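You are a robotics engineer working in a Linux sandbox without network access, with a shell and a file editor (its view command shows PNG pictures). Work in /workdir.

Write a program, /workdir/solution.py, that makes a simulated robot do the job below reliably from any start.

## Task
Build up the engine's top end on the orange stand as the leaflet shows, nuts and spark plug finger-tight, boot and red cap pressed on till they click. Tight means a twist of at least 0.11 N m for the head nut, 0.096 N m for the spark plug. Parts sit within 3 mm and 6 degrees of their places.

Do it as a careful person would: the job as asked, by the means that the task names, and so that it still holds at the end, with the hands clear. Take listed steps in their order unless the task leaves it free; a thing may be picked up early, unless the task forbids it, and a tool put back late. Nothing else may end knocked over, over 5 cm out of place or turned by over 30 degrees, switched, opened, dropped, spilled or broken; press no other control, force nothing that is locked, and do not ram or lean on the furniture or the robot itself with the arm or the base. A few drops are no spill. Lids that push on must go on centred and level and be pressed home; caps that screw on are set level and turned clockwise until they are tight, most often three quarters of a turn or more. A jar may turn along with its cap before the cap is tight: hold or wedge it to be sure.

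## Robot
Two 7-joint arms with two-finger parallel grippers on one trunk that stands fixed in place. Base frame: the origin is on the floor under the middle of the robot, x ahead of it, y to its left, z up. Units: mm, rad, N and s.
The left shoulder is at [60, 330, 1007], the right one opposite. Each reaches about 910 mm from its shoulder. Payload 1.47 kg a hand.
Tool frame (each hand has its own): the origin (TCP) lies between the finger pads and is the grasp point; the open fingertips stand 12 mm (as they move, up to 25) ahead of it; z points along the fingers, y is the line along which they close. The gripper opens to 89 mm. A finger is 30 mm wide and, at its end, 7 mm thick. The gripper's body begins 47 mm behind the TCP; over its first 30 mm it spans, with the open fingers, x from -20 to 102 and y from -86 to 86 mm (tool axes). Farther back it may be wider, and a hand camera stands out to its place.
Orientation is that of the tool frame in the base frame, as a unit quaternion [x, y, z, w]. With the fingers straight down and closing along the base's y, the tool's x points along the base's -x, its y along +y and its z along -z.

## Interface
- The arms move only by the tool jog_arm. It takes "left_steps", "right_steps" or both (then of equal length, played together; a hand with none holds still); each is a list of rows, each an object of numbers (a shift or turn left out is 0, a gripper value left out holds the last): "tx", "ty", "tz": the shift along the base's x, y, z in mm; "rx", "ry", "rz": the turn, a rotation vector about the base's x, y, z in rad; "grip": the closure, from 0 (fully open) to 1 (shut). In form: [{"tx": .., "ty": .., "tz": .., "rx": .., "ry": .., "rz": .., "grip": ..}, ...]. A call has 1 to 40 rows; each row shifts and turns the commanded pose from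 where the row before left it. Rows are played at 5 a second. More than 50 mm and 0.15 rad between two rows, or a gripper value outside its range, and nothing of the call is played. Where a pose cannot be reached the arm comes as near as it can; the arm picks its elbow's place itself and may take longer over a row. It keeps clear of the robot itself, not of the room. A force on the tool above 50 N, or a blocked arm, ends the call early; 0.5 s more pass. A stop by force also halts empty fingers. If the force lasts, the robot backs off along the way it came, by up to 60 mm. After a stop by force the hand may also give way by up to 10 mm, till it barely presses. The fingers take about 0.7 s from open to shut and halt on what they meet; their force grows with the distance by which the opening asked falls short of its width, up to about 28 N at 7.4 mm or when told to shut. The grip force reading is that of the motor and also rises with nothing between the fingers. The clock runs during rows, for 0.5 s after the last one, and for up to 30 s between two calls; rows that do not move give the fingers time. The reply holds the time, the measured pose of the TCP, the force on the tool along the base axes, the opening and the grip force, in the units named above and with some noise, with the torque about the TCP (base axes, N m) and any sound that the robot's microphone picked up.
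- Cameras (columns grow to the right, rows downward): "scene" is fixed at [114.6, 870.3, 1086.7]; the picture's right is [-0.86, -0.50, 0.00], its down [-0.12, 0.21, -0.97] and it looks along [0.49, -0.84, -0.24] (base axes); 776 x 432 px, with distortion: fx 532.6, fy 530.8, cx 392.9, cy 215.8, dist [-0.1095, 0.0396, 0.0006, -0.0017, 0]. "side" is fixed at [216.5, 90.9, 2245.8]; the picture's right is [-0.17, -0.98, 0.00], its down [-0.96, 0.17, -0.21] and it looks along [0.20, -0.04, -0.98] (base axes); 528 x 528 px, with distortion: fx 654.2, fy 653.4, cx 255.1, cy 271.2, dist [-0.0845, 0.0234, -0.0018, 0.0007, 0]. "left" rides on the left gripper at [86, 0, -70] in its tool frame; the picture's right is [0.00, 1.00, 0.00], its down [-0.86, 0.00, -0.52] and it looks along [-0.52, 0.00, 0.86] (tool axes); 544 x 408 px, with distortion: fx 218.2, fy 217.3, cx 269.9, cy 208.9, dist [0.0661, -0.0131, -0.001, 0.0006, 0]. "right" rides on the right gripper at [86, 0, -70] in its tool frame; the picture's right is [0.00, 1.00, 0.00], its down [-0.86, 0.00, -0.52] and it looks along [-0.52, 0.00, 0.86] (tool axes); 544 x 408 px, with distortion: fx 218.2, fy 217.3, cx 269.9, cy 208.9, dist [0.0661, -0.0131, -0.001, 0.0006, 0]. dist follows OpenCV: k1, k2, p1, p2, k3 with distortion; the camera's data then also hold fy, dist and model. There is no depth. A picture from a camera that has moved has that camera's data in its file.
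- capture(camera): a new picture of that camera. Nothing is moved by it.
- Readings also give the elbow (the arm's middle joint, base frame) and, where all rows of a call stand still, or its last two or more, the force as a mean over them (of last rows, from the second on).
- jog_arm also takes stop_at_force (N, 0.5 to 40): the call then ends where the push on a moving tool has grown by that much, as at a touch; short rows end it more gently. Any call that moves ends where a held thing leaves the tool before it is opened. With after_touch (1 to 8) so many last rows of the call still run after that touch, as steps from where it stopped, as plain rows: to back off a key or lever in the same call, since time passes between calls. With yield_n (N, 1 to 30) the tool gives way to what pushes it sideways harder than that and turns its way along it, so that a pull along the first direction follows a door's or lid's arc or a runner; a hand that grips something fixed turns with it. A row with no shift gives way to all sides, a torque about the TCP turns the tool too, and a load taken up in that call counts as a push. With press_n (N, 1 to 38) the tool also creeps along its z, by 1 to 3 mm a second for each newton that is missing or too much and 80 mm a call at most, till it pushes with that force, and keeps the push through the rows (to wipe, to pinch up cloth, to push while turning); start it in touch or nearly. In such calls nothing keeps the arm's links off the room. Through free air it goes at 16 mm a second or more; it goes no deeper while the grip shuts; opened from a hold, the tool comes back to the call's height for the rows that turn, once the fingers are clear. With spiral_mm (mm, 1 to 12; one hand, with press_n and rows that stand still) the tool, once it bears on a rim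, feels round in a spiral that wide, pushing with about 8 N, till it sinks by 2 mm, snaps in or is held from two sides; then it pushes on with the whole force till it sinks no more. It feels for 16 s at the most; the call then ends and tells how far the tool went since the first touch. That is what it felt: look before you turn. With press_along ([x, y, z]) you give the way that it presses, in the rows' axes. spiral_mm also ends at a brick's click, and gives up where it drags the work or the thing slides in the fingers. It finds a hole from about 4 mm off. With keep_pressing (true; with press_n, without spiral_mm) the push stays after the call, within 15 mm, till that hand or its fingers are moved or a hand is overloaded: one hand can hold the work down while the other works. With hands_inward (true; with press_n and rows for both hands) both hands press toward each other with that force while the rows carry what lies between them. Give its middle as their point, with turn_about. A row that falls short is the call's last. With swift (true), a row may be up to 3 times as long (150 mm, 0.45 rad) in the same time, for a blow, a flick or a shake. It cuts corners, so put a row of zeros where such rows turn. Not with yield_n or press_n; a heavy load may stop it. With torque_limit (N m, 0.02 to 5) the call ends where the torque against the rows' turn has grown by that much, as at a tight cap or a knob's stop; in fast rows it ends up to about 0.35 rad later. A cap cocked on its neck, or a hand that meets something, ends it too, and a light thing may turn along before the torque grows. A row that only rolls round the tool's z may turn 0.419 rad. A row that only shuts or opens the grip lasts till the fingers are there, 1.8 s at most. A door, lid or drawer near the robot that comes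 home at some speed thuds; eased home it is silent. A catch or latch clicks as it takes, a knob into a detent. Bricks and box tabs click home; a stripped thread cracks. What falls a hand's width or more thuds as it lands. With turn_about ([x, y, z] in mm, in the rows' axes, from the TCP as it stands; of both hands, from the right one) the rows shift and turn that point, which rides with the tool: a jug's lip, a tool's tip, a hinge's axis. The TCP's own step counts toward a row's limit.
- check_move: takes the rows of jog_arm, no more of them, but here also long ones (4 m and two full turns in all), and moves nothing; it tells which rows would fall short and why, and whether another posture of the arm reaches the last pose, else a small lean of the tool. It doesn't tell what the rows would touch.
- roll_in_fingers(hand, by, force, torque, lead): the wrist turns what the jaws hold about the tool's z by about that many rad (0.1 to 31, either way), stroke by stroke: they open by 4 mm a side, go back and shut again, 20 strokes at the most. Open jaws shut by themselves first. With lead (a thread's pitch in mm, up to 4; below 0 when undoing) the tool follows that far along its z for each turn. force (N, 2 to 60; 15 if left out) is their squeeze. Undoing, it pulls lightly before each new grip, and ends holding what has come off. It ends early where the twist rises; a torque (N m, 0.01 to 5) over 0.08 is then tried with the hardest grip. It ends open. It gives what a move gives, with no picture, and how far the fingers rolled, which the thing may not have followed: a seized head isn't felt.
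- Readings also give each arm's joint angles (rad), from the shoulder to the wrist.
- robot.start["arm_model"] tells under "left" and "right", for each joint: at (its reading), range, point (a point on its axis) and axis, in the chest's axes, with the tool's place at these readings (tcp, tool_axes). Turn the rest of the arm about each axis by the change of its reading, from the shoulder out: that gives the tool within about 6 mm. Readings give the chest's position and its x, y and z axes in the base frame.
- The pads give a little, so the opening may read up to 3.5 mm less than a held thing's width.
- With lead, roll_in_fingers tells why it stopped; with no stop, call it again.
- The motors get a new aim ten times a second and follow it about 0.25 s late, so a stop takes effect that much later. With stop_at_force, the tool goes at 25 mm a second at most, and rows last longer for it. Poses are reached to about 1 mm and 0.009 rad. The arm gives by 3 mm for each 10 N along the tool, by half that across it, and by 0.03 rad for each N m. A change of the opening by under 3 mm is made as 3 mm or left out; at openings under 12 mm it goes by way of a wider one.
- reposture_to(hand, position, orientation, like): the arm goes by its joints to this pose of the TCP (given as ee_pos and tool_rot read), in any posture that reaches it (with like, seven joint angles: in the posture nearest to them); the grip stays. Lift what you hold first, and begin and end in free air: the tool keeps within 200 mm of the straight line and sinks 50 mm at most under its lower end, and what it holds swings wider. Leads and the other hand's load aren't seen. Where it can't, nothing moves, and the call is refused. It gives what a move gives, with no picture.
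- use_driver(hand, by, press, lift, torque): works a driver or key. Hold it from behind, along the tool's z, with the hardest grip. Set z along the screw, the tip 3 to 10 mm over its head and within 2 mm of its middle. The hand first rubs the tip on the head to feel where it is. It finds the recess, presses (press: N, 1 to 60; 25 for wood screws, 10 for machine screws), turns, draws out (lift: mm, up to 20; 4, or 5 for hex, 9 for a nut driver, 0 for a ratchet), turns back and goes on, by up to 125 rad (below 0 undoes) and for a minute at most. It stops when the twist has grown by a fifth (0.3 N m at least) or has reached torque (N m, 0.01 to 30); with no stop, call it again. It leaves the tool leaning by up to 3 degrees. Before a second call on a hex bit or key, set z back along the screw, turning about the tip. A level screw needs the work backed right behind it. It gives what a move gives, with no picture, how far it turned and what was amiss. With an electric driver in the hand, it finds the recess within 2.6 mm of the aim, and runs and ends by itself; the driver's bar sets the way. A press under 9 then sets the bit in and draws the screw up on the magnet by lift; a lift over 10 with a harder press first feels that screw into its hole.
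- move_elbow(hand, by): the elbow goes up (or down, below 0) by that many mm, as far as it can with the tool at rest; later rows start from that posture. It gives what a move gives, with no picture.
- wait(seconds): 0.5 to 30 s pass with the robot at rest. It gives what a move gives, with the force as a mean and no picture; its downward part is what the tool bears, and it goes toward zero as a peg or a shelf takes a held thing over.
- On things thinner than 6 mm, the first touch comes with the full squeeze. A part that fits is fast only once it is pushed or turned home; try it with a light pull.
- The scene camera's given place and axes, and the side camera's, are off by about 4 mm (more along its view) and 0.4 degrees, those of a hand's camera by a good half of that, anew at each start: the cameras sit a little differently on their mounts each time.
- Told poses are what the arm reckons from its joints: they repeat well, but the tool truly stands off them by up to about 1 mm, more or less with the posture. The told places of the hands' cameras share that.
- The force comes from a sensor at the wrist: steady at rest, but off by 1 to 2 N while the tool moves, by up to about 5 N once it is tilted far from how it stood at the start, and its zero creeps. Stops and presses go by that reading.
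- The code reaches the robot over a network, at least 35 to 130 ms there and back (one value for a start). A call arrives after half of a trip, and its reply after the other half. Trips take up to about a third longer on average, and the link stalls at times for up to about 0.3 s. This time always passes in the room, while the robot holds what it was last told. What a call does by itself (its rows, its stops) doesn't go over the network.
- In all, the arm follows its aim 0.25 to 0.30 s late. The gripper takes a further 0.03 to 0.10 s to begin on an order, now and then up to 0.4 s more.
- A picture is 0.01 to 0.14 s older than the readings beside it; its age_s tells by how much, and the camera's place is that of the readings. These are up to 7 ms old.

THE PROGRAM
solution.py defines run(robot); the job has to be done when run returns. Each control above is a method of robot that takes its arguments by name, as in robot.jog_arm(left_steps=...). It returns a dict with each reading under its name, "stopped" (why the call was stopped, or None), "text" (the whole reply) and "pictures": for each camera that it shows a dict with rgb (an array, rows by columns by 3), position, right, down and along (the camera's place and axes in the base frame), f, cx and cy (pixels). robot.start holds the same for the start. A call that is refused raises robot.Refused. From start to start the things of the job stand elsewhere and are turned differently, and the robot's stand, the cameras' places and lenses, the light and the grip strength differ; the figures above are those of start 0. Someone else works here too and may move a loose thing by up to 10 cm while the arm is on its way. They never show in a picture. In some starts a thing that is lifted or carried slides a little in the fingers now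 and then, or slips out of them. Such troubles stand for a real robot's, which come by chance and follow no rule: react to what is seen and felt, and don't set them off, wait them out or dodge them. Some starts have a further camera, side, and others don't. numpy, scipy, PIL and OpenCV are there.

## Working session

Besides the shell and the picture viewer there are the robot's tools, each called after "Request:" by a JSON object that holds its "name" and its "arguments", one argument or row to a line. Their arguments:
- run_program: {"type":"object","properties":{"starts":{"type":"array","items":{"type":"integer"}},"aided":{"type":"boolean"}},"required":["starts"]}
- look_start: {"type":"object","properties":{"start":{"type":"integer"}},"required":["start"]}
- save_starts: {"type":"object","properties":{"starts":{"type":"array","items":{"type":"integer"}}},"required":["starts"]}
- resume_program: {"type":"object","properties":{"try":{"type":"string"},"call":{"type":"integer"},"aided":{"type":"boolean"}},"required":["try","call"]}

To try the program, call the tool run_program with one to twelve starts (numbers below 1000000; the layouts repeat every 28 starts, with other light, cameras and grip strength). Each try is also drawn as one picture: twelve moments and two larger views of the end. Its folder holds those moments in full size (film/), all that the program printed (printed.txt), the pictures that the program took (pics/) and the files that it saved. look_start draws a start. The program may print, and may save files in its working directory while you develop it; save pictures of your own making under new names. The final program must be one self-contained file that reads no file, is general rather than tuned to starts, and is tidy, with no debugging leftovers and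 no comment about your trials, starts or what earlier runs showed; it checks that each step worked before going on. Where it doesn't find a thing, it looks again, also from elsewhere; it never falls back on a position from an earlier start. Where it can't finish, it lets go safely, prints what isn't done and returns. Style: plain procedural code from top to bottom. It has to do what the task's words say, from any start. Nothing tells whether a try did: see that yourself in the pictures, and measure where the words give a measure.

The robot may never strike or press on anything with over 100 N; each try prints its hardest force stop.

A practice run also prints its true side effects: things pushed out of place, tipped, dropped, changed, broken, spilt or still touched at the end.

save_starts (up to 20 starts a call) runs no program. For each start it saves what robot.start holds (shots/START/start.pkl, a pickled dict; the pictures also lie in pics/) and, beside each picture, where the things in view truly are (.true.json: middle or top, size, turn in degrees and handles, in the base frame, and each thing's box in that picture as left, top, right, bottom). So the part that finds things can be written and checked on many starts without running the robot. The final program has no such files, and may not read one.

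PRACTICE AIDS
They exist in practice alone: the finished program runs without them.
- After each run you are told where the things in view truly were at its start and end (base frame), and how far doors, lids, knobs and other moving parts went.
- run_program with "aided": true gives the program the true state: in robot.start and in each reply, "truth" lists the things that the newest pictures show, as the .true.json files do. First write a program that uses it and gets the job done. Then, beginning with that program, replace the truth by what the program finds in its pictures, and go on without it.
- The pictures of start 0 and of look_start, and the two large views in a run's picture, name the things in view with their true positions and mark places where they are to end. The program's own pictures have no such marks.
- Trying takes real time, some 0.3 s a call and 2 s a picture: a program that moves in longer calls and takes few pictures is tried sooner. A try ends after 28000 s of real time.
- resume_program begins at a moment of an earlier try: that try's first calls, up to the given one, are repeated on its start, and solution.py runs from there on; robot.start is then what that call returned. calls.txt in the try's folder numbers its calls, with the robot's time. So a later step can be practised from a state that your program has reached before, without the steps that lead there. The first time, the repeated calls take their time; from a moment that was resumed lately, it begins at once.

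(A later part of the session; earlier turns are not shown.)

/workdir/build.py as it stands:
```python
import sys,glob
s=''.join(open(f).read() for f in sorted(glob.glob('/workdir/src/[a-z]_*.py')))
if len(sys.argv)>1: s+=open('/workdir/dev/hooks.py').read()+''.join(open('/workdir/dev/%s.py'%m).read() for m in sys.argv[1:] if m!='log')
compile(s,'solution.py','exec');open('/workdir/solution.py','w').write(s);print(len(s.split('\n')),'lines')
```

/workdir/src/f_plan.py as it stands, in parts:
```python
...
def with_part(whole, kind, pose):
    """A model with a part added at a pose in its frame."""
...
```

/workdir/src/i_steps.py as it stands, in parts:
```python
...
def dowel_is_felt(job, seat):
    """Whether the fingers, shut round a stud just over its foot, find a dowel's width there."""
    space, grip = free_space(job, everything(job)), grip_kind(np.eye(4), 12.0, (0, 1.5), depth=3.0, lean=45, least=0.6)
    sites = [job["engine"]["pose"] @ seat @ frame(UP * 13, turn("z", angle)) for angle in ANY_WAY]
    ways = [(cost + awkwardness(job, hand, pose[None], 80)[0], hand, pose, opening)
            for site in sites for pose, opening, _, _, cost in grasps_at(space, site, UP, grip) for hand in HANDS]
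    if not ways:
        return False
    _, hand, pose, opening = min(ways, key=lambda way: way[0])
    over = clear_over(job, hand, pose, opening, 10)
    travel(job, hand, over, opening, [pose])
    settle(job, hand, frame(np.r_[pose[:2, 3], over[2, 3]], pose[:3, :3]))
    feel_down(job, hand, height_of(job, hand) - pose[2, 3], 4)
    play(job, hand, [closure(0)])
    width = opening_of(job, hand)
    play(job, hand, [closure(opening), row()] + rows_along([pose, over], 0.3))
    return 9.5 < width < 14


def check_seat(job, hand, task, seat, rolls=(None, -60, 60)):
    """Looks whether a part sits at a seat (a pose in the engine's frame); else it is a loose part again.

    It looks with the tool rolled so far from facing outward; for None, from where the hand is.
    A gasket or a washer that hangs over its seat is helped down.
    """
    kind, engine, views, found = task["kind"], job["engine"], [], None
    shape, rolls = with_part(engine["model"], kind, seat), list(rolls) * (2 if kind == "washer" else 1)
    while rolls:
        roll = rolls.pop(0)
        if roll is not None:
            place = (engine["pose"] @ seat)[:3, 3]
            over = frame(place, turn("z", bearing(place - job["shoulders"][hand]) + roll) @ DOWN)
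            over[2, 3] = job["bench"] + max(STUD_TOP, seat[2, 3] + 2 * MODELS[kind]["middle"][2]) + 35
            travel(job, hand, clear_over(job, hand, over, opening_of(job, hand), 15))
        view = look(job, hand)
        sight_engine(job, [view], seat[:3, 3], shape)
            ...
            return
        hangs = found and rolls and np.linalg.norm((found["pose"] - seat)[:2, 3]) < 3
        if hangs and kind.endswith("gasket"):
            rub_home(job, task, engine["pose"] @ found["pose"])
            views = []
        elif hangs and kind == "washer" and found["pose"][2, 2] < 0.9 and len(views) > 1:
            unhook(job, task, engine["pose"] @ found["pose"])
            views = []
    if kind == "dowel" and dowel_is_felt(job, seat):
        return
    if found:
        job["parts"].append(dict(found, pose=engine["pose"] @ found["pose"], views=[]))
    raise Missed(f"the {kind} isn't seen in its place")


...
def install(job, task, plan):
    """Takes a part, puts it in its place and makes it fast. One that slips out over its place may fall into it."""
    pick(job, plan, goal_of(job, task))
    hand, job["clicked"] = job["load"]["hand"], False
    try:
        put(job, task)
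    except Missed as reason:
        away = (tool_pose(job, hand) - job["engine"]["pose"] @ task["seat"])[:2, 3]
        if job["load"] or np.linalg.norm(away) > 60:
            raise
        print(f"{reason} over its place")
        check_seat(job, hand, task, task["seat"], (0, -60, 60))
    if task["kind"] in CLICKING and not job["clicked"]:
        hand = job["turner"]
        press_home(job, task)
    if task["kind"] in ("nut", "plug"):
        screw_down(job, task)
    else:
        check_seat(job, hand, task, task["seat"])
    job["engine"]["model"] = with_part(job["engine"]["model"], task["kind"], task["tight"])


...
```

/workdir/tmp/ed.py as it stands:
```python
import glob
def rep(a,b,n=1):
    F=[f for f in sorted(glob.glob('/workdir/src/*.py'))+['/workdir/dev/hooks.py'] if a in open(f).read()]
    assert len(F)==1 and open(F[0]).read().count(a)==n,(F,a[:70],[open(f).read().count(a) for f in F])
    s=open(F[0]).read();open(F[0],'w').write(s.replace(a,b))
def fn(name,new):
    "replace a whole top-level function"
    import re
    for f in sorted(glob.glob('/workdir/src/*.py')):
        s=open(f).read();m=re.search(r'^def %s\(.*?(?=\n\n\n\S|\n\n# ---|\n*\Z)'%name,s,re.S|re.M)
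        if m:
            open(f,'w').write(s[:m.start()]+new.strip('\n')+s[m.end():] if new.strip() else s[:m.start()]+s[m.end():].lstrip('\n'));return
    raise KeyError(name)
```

```bash
cd /workdir/tmp; cat > e41.py <<'EOF'
from ed import *
rep('''    """Whether the fingers, shut round a stud just over its foot, find a dowel's width there."""
''','''    """Whether the fingers, shut round a stud just over its foot, find a dowel's width there; None without room."""
''')
rep('''    if not ways:
        return False
    _, hand, pose, opening = min(ways, key=lambda way: way[0])
''','''    cost, hand, pose, opening = min(ways, key=lambda way: way[0], default=(np.inf, None, None, None))
    if np.isinf(cost):
        return None
''')
rep('''def check_seat(job, hand, task, seat, rolls=(None, -60, 60)):
    """Looks whether a part sits at a seat (a pose in the engine's frame); else it is a loose part again.

    It looks with the tool rolled so far from facing outward; for None, from where the hand is.
    A gasket or a washer that hangs over its seat is helped down.
    """
    kind, engine, views, found = task["kind"], job["engine"], [], None
    shape, rolls = with_part(engine["model"], kind, seat), list(rolls) * (2 if kind == "washer" else 1)
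''','''def check_seat(job, hand, task, seat, slipped=False):
    """Looks whether a part sits at a seat (a pose in the engine's frame); else it is a loose part again.

    It looks from where the hand is (unless the part slipped out of it), then with the tool rolled to either side.
    A gasket or a washer that hangs over its seat is helped down.
    """
    kind, engine, views, found = task["kind"], job["engine"], [], None
    shape = with_part(engine["model"], kind, seat)
    rolls = [0 if slipped else None, -60, 60] * (2 if kind == "washer" else 1)
''')
rep('''    if kind == "dowel" and dowel_is_felt(job, seat):
        return
''','''    felt = kind == "dowel" and dowel_is_felt(job, seat)
    if felt or (felt is None and not slipped):  # a dowel that was led down its stud can't have left it
        return
''')
rep('''check_seat(job, hand, task, task["seat"], (0, -60, 60))''','''check_seat(job, hand, task, task["seat"], slipped=True)''')
EOF
python e41.py; cd ..; grep -n "check_seat" dev/hooks.py src/*.py; cd tmp
W=200 ./lg ../runs/046_start160 2>&1 | grep -n -A22 "STEP 7 " | head -50; W=200 ./lg ../runs/046_start166 2>&1 | grep -A16 "STEP 5 " | head -30;  W=200 ./lg ../runs/046_start170 2>&1 | grep -A40 "STEP 0 " | head -60
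```

```text
dev/hooks.py:34:    st = _tb.extract_stack(); why = [f.name for f in st if f.name in ('sweep', 'find_stand', 'look_again', 'line_up', 'check_seat', 'slide_stand', 'screw_down')]
src/i_steps.py:284:def check_seat(job, hand, task, seat, slipped=False):
src/i_steps.py:364:        check_seat(job, hand, task, task["seat"])
src/i_steps.py:368:        check_seat(job, hand, task, task["tight"])
src/i_steps.py:423:        check_seat(job, hand, task, task["seat"], slipped=True)
src/i_steps.py:430:        check_seat(job, hand, task, task["seat"])
76: STEP 7 head gasket t 285.3 real 534
77-#43 again head gasket 0.61 [628.4 -161.8 754.5] az176.8 tilt6.9 d [-1.6 0.3 -0.5]
78-#44 again head gasket 0.63 [628.3 -162.2 754.4] az176.9 tilt6.8 d [-0.2 -0.4 -0.1]
79- .301 l j17 [678.9 104. 955.7] ln0 tw17 F [0.0, 0.0, 0.1] Mz 0.0 op 0.0 @16: the held thing left the tool
80-## the head gasket slipped out of the fingers over its place
81- engine 0.34 0.40 [681.1 136.9 739.8] az-92.3 tilt0.0 raw [681.1 136.8 739.8] az-92.3 tilt0.0
82-#45 seen head gasket ['0.63/0.92', '0.34/0.40'] None
83- engine 0.32 0.42 [680.8 136.6 739.8] az-92.3 tilt0.0 raw [680.8 136.6 739.8] az-92.3 tilt0.0
84-#46 seen head gasket ['0.27/0.76', '0.16/0.76'] [0. -0.1 -1.] az-0.0 tilt1.4
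85- engine 0.32 0.42 [680.8 136.5 739.8] az-92.2 tilt0.0 raw [680.8 136.5 739.8] az-92.2 tilt0.0
86-#47 seen head gasket ['0.27/0.75', '0.13/0.76'] [0.2 0.2 -0.1] az0.7 tilt1.1
87-## fitted: head gasket
88- STEP 8 head t 306.5 real 568
89-#48 again head 0.66 [652.4 -47.7 761.7] az94.7 tilt0.1 d [-0.4 0.3 -0.5]
90-#49 again head 0.50 [652.3 -47.8 761.6] az94.6 tilt0.1 d [-0.1 -0.1 -0.1]
91-#50 load 0.49/0.49/0.49 d [-0.3 0.2 1.5] a0.6 [680.7 136.8 926.8]
92- engine 0.49 0.09 [681.4 136.8 739.8] az-92.3 tilt0.0 raw [681.4 136.8 739.9] az-92.3 tilt0.0
93- lower to 910.9 drop 0.0
94- .326 l j10 [675.9 137.9 945.7] ln1 tw15 F [0.1, 0.7, -1.3] Mz -0.01 op 78.8 @3: FORCE
95- .330 l j3 [675.8 138.5 938.7] ln1 tw14 F [0.6, 0.0, -1.5] Mz 0.03 op 78.3 went [-0.1, 2.0, -6.1] | @3: SANK
96- .331 l j8 [675.8 138.3 938.7] ln1 tw14 F [-0.4, -0.1, -1.5] Mz -0.01 op 78.3 @3: FORCE
97- .348 l j3 [678.9 140.2 938.7] ln1 tw15 F [-0.9, 1.8, 4.1] Mz -0.05 op 78.3 went [2.8, 1.6, 0.0]
98- lowered False
 STEP 5 dowel t 283.4 real 549
#35 again dowel 0.58 [627.6 531.4 756.9] az-0.6 tilt0.0 d [-0.8 -0.5 0.1]
#36 again dowel 0.53 [627.8 531.2 756.9] az0.1 tilt0.0 d [0.1 -0.2 -0.]
#37 load 0.28/0.29/0.19 d [0. -0.1 0.] a0.1 [718.7 131.4 922.9]
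 lower to 895.9 drop 7.5
 .304 l j10 [711.1 136.8 904.] ln0 tw-8 F [-0.1, 0.1, 0.8] Mz -0.01 op 12.0 
 lowered True
#38 seen dowel ['0.63/0.22', '0.64/0.26'] None
#39 seen dowel ['0.64/0.26', '0.57/0.36'] None
#40 seen dowel ['0.57/0.36', '0.67/0.32'] None
## the dowel isn't seen in its place; trying again
#41 again dowel 0.48 [675.5 449.7 756.9] az1.3 tilt0.0 d [-0.4 -0.7 0.1]
#42 again dowel 0.43 [675.4 449.6 756.9] az2.0 tilt0.0 d [-0.2 -0.1 -0.]
#43 load 0.37/0.38/0.29 d [-0.3 -0. -0.3] a0.0 [718.9 131.8 923.4]
 lower to 895.6 drop 7.9
 .334 l j10 [711.2 136.7 911.6] ln0 tw-7 F [0.0, -0.2, 0.4] Mz -0.01 op 12.0 @10: FORCE
 .335 l j3 [711.2 136.4 911.6] ln0 tw-7 F [0.0, 0.1, 0.1] Mz -0.01 op 12.0 @3: FORCE
 STEP 0 cap t 100.2 real 235
#14 again cap 0.96 [431.1 333.2 753.2] az179.2 tilt21.2 d [-0.3 0.5 -1.4]
#15 again cap 0.92 [431.1 333.1 753.2] az179.7 tilt21.1 d [-0. -0.1 0.]
 .119 l j22 [544.1 134.5 856.7] ln16 tw-83 F [0.1, -0.3, -0.3] Mz -0.01 op 0.0 @16: the held thing left the tool
## the cap slipped out of the fingers; trying again
 search {'cap': 1}
 plan cap None
 MAKE_ROOM
 SET_ASIDE
 plan cap None
 plan cap None
 plan cap None
 plan cap None
 plan cap None
 plan cap None
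 plan cap None
 plan cap None
 plan cap None
 plan cap None
 plan cap None
 plan cap None
 plan cap None
 plan cap None
 plan cap None
 plan cap None
 plan cap None
 plan cap None
 plan cap None
 plan cap None
 plan cap None
 plan cap None
 plan cap None
 plan cap None
 LAY_DOWN
 .205 r j6 [458.3 372. 774.3] ln61 tw-1 F [2.2, -1.3, 0.9] Mz 0.3 op 30.8 @6: FORCE
 .206 r j2 [458.3 372.1 774.3] ln61 tw-1 F [2.4, -0.8, 1.1] Mz 0.3 op 30.8 @2: FORCE
 plan cap None
 MAKE_ROOM
 SET_ASIDE
 plan cap None
 plan cap None
```

```bash
cd /workdir/tmp; python mkres.py 046_start160 look045 '
try: check_seat(job, "left", task, task["seat"], True)
except Missed as e:
    print(e); do_step(job, task)
print("gasket done")' 046_start166 look038 'check_seat(job, "left", task, task["seat"]); print("dowel ok")' 046_start170 look033 'do_step(job, task); print("cap done")'; cd ..; python build.py resume
```

```text
046_start160 call ['202', '303.3', 's', 'jog_arm'] 303.3
046_start166 call ['199', '306.4', 's', 'capture'] 306.4
046_start170 call ['149', '280.0', 's', 'jog_arm'] 280.0
2444 lines
```

Request:
{"name": "resume_program", "arguments": {
  "try": "046_start160",
  "call": 202
}}

```text
start 160: the program ran to its end; ended at 377 s after 62 calls; force stops 0; side effects: none; picture: runs/047_start160/film.png
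truly, at the start (base frame, mm): crankcase middle [667.0, 138.0, 823.0], turned -92.0 degrees; base gasket middle [664.0, 477.0, 758.0], turned -91.0 degrees; cylinder barrel middle [684.0, 297.0, 779.0], turned 91.0 degrees; hollow dowel middle [486.0, 301.0, 757.0], turned 10.0 degrees; hollow dowel middle [544.0, 266.0, 757.0], turned -66.0 degrees; hollow dowel middle [542.0, 516.0, 757.0], turned -29.0 degrees; hollow dowel middle [485.0, 247.0, 748.0], turned 61.0 degrees; head gasket middle [630.0, -162.0, 755.0], turned -3.0 degrees; cylinder head middle [653.0, -48.0, 762.0], turned -85.0 degrees; copper washer middle [544.0, -27.0, 758.0], turned -85.0 degrees; copper washer middle [548.0, -86.0, 758.0], turned -85.0 degrees; copper washer middle [553.0, -146.0, 758.0], turned -85.0 degrees; copper washer middle [558.0, -206.0, 758.0], turned -85.0 degrees; head nut middle [464.0, 87.0, 746.0], turned -154.0 degrees; head nut middle [729.0, -194.0, 755.0], turned -172.0 degrees; head nut middle [432.0, -209.0, 752.0], turned 112.0 degrees
truly, at the end (base frame, mm): crankcase middle [667.0, 138.0, 823.0], turned -92.0 degrees; base gasket middle [682.0, 137.0, 817.0], turned 88.0 degrees; cylinder barrel middle [681.0, 131.0, 847.0], turned -93.0 degrees; hollow dowel middle [715.0, 168.0, 877.0], turned -56.0 degrees; hollow dowel middle [649.0, 107.0, 816.0], turned 16.0 degrees; hollow dowel middle [648.0, 107.0, 877.0], turned 136.0 degrees; head gasket middle [682.0, 137.0, 878.0], turned -3.0 degrees; cylinder head middle [653.0, -48.0, 762.0], turned -85.0 degrees; copper washer middle [544.0, -27.0, 758.0], turned -85.0 degrees; copper washer middle [548.0, -86.0, 758.0], turned -85.0 degrees; copper washer middle [553.0, -146.0, 758.0], turned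 -85.0 degrees; copper washer middle [558.0, -206.0, 758.0], turned -85.0 degrees; head nut middle [464.0, 87.0, 746.0], turned -154.0 degrees; head nut middle [729.0, -194.0, 755.0], turned -172.0 degrees; head nut middle [432.0, -209.0, 752.0], turned 112.0 degrees; head nut middle [580.0, -57.0, 755.0], turned 57.0 degrees
the head gasket isn't seen in its place
gasket done
```

Request:
{"name": "resume_program", "arguments": {
  "try": "046_start166",
  "call": 199
}}

```text
start 166: the program ran to its end; ended at 324 s after 13 calls; force stops 0; side effects: none; picture: runs/048_start166/film.png
truly, at the start (base frame, mm): crankcase middle [706.0, 136.0, 823.0], turned 6.0 degrees; base gasket middle [759.0, 477.0, 758.0], turned -177.0 degrees; cylinder barrel middle [760.0, 345.0, 779.0], turned -89.0 degrees; hollow dowel middle [675.0, 450.0, 757.0], turned -166.0 degrees; hollow dowel middle [638.0, 352.0, 757.0], turned -171.0 degrees; hollow dowel middle [628.0, 531.0, 757.0], turned 149.0 degrees; hollow dowel middle [633.0, 476.0, 757.0], turned -148.0 degrees; head gasket middle [740.0, -242.0, 755.0], turned -113.0 degrees; cylinder head middle [755.0, -98.0, 762.0], turned 82.0 degrees; copper washer middle [650.0, -36.0, 758.0], turned -89.0 degrees; copper washer middle [651.0, -96.0, 758.0], turned -89.0 degrees; copper washer middle [652.0, -156.0, 758.0], turned -89.0 degrees; copper washer middle [653.0, -216.0, 758.0], turned -89.0 degrees; head nut middle [539.0, 154.0, 746.0], turned 117.0 degrees; head nut middle [594.0, -308.0, 746.0], turned -93.0 degrees; head nut middle [618.0, -245.0, 755.0], turned 158.0 degrees
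truly, at the end (base frame, mm): crankcase middle [686.0, 146.0, 823.0], turned 7.0 degrees; base gasket middle [684.0, 160.0, 817.0], turned -83.0 degrees; cylinder barrel middle [690.0, 161.0, 847.0], turned 6.0 degrees; hollow dowel middle [675.0, 450.0, 757.0], turned -166.0 degrees; hollow dowel middle [719.0, 133.0, 816.0], turned -117.0 degrees; hollow dowel middle [720.0, 132.0, 877.0], turned 119.0 degrees; hollow dowel middle [649.0, 188.0, 816.0], turned 131.0 degrees; head gasket middle [740.0, -242.0, 755.0], turned -113.0 degrees; cylinder head middle [755.0, -98.0, 762.0], turned 82.0 degrees; copper washer middle [650.0, -36.0, 758.0], turned -89.0 degrees; copper washer middle [651.0, -96.0, 758.0], turned -89.0 degrees; copper washer middle [652.0, -156.0, 758.0], turned -89.0 degrees; copper washer middle [653.0, -216.0, 758.0], turned -89.0 degrees; head nut middle [539.0, 154.0, 746.0], turned 117.0 degrees; head nut middle [594.0, -308.0, 746.0], turned -93.0 degrees; head nut middle [618.0, -245.0, 755.0], turned 158.0 degrees
dowel ok
```

Request:
{"name": "resume_program", "arguments": {
  "try": "046_start170",
  "call": 149
}}

```text
start 170: the program ran to its end; ended at 336 s after 40 calls; force stops 0; side effects: none; picture: runs/049_start170/film.png
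truly, at the start (base frame, mm): crankcase middle [672.0, 81.0, 823.0], turned -79.0 degrees; base gasket middle [665.0, 417.0, 758.0], turned -90.0 degrees; cylinder barrel middle [632.0, 254.0, 779.0], turned -5.0 degrees; hollow dowel middle [515.0, 489.0, 757.0], turned 26.0 degrees; hollow dowel middle [482.0, 489.0, 757.0], turned -50.0 degrees; hollow dowel middle [496.0, 245.0, 757.0], turned 155.0 degrees; hollow dowel middle [456.0, 237.0, 757.0], turned 16.0 degrees; head gasket middle [626.0, -314.0, 754.0], turned 85.0 degrees; cylinder head middle [639.0, -115.0, 762.0], turned -90.0 degrees; copper washer middle [532.0, -84.0, 758.0], turned -90.0 degrees; copper washer middle [532.0, -144.0, 758.0], turned -90.0 degrees; copper washer middle [531.0, -204.0, 758.0], turned -90.0 degrees; copper washer middle [531.0, -264.0, 758.0], turned -90.0 degrees; head nut middle [445.0, 110.0, 746.0], turned -177.0 degrees; head nut middle [466.0, -328.0, 755.0], turned -88.0 degrees; head nut middle [492.0, -257.0, 755.0], turned 36.0 degrees
truly, at the end (base frame, mm): crankcase middle [644.0, 88.0, 823.0], turned -77.0 degrees; base gasket middle [665.0, 417.0, 758.0], turned -90.0 degrees; cylinder barrel middle [632.0, 254.0, 779.0], turned -5.0 degrees; hollow dowel middle [515.0, 489.0, 757.0], turned 26.0 degrees; hollow dowel middle [482.0, 489.0, 757.0], turned -50.0 degrees; hollow dowel middle [496.0, 245.0, 757.0], turned 155.0 degrees; hollow dowel middle [456.0, 237.0, 757.0], turned 16.0 degrees; head gasket middle [626.0, -314.0, 754.0], turned 85.0 degrees; cylinder head middle [639.0, -115.0, 762.0], turned -90.0 degrees; copper washer middle [532.0, -84.0, 758.0], turned -90.0 degrees; copper washer middle [532.0, -144.0, 758.0], turned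 -90.0 degrees; copper washer middle [531.0, -204.0, 758.0], turned -90.0 degrees; copper washer middle [531.0, -264.0, 758.0], turned -90.0 degrees; head nut middle [445.0, 110.0, 746.0], turned -177.0 degrees; head nut middle [466.0, -328.0, 755.0], turned -88.0 degrees; head nut middle [492.0, -257.0, 755.0], turned 36.0 degrees
cap done
```

View /workdir/runs/049_start170/film.png

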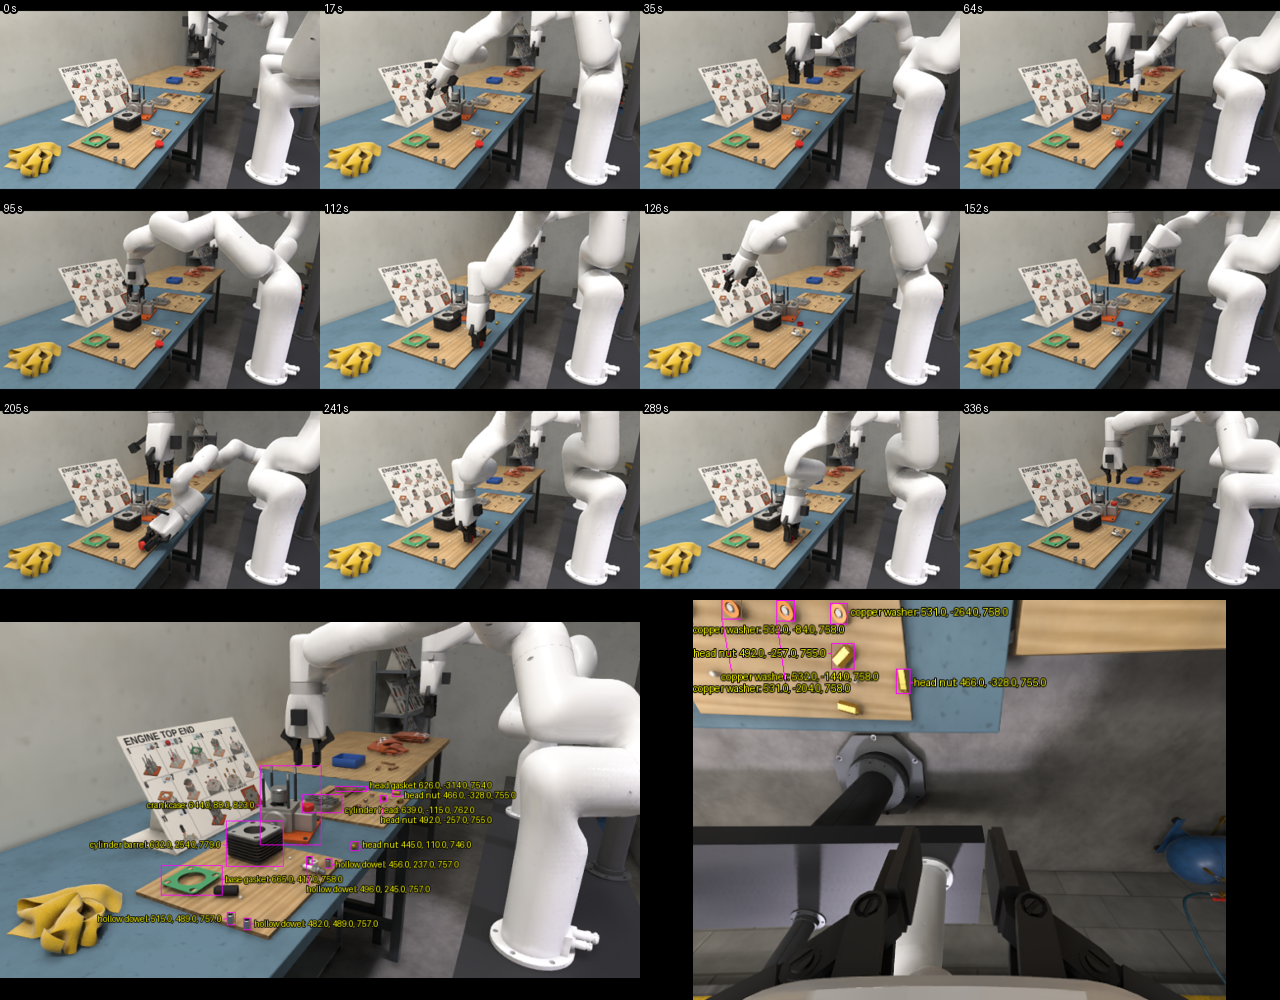

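```bash
cd /workdir/tmp; W=200 ./lg ../runs/049_start170 | head -40; echo; W=200 ./lg ../runs/048_start166 | head; echo; W=200 ./lg ../runs/047_start160 | head -40
```

```text
(no output)
```

```bash
cd /workdir; python build.py; awk 'length>120' solution.py | wc -l; python -m pyflakes solution.py 2>&1 | head; rm -rf tmp/src_050; cp -r src tmp/src_050; python build.py log; python -c "import ast;ast.parse(open('solution.py').read())"
```

```text
2360 lines
0
python3.13: No module named pyflakes
2428 lines
```

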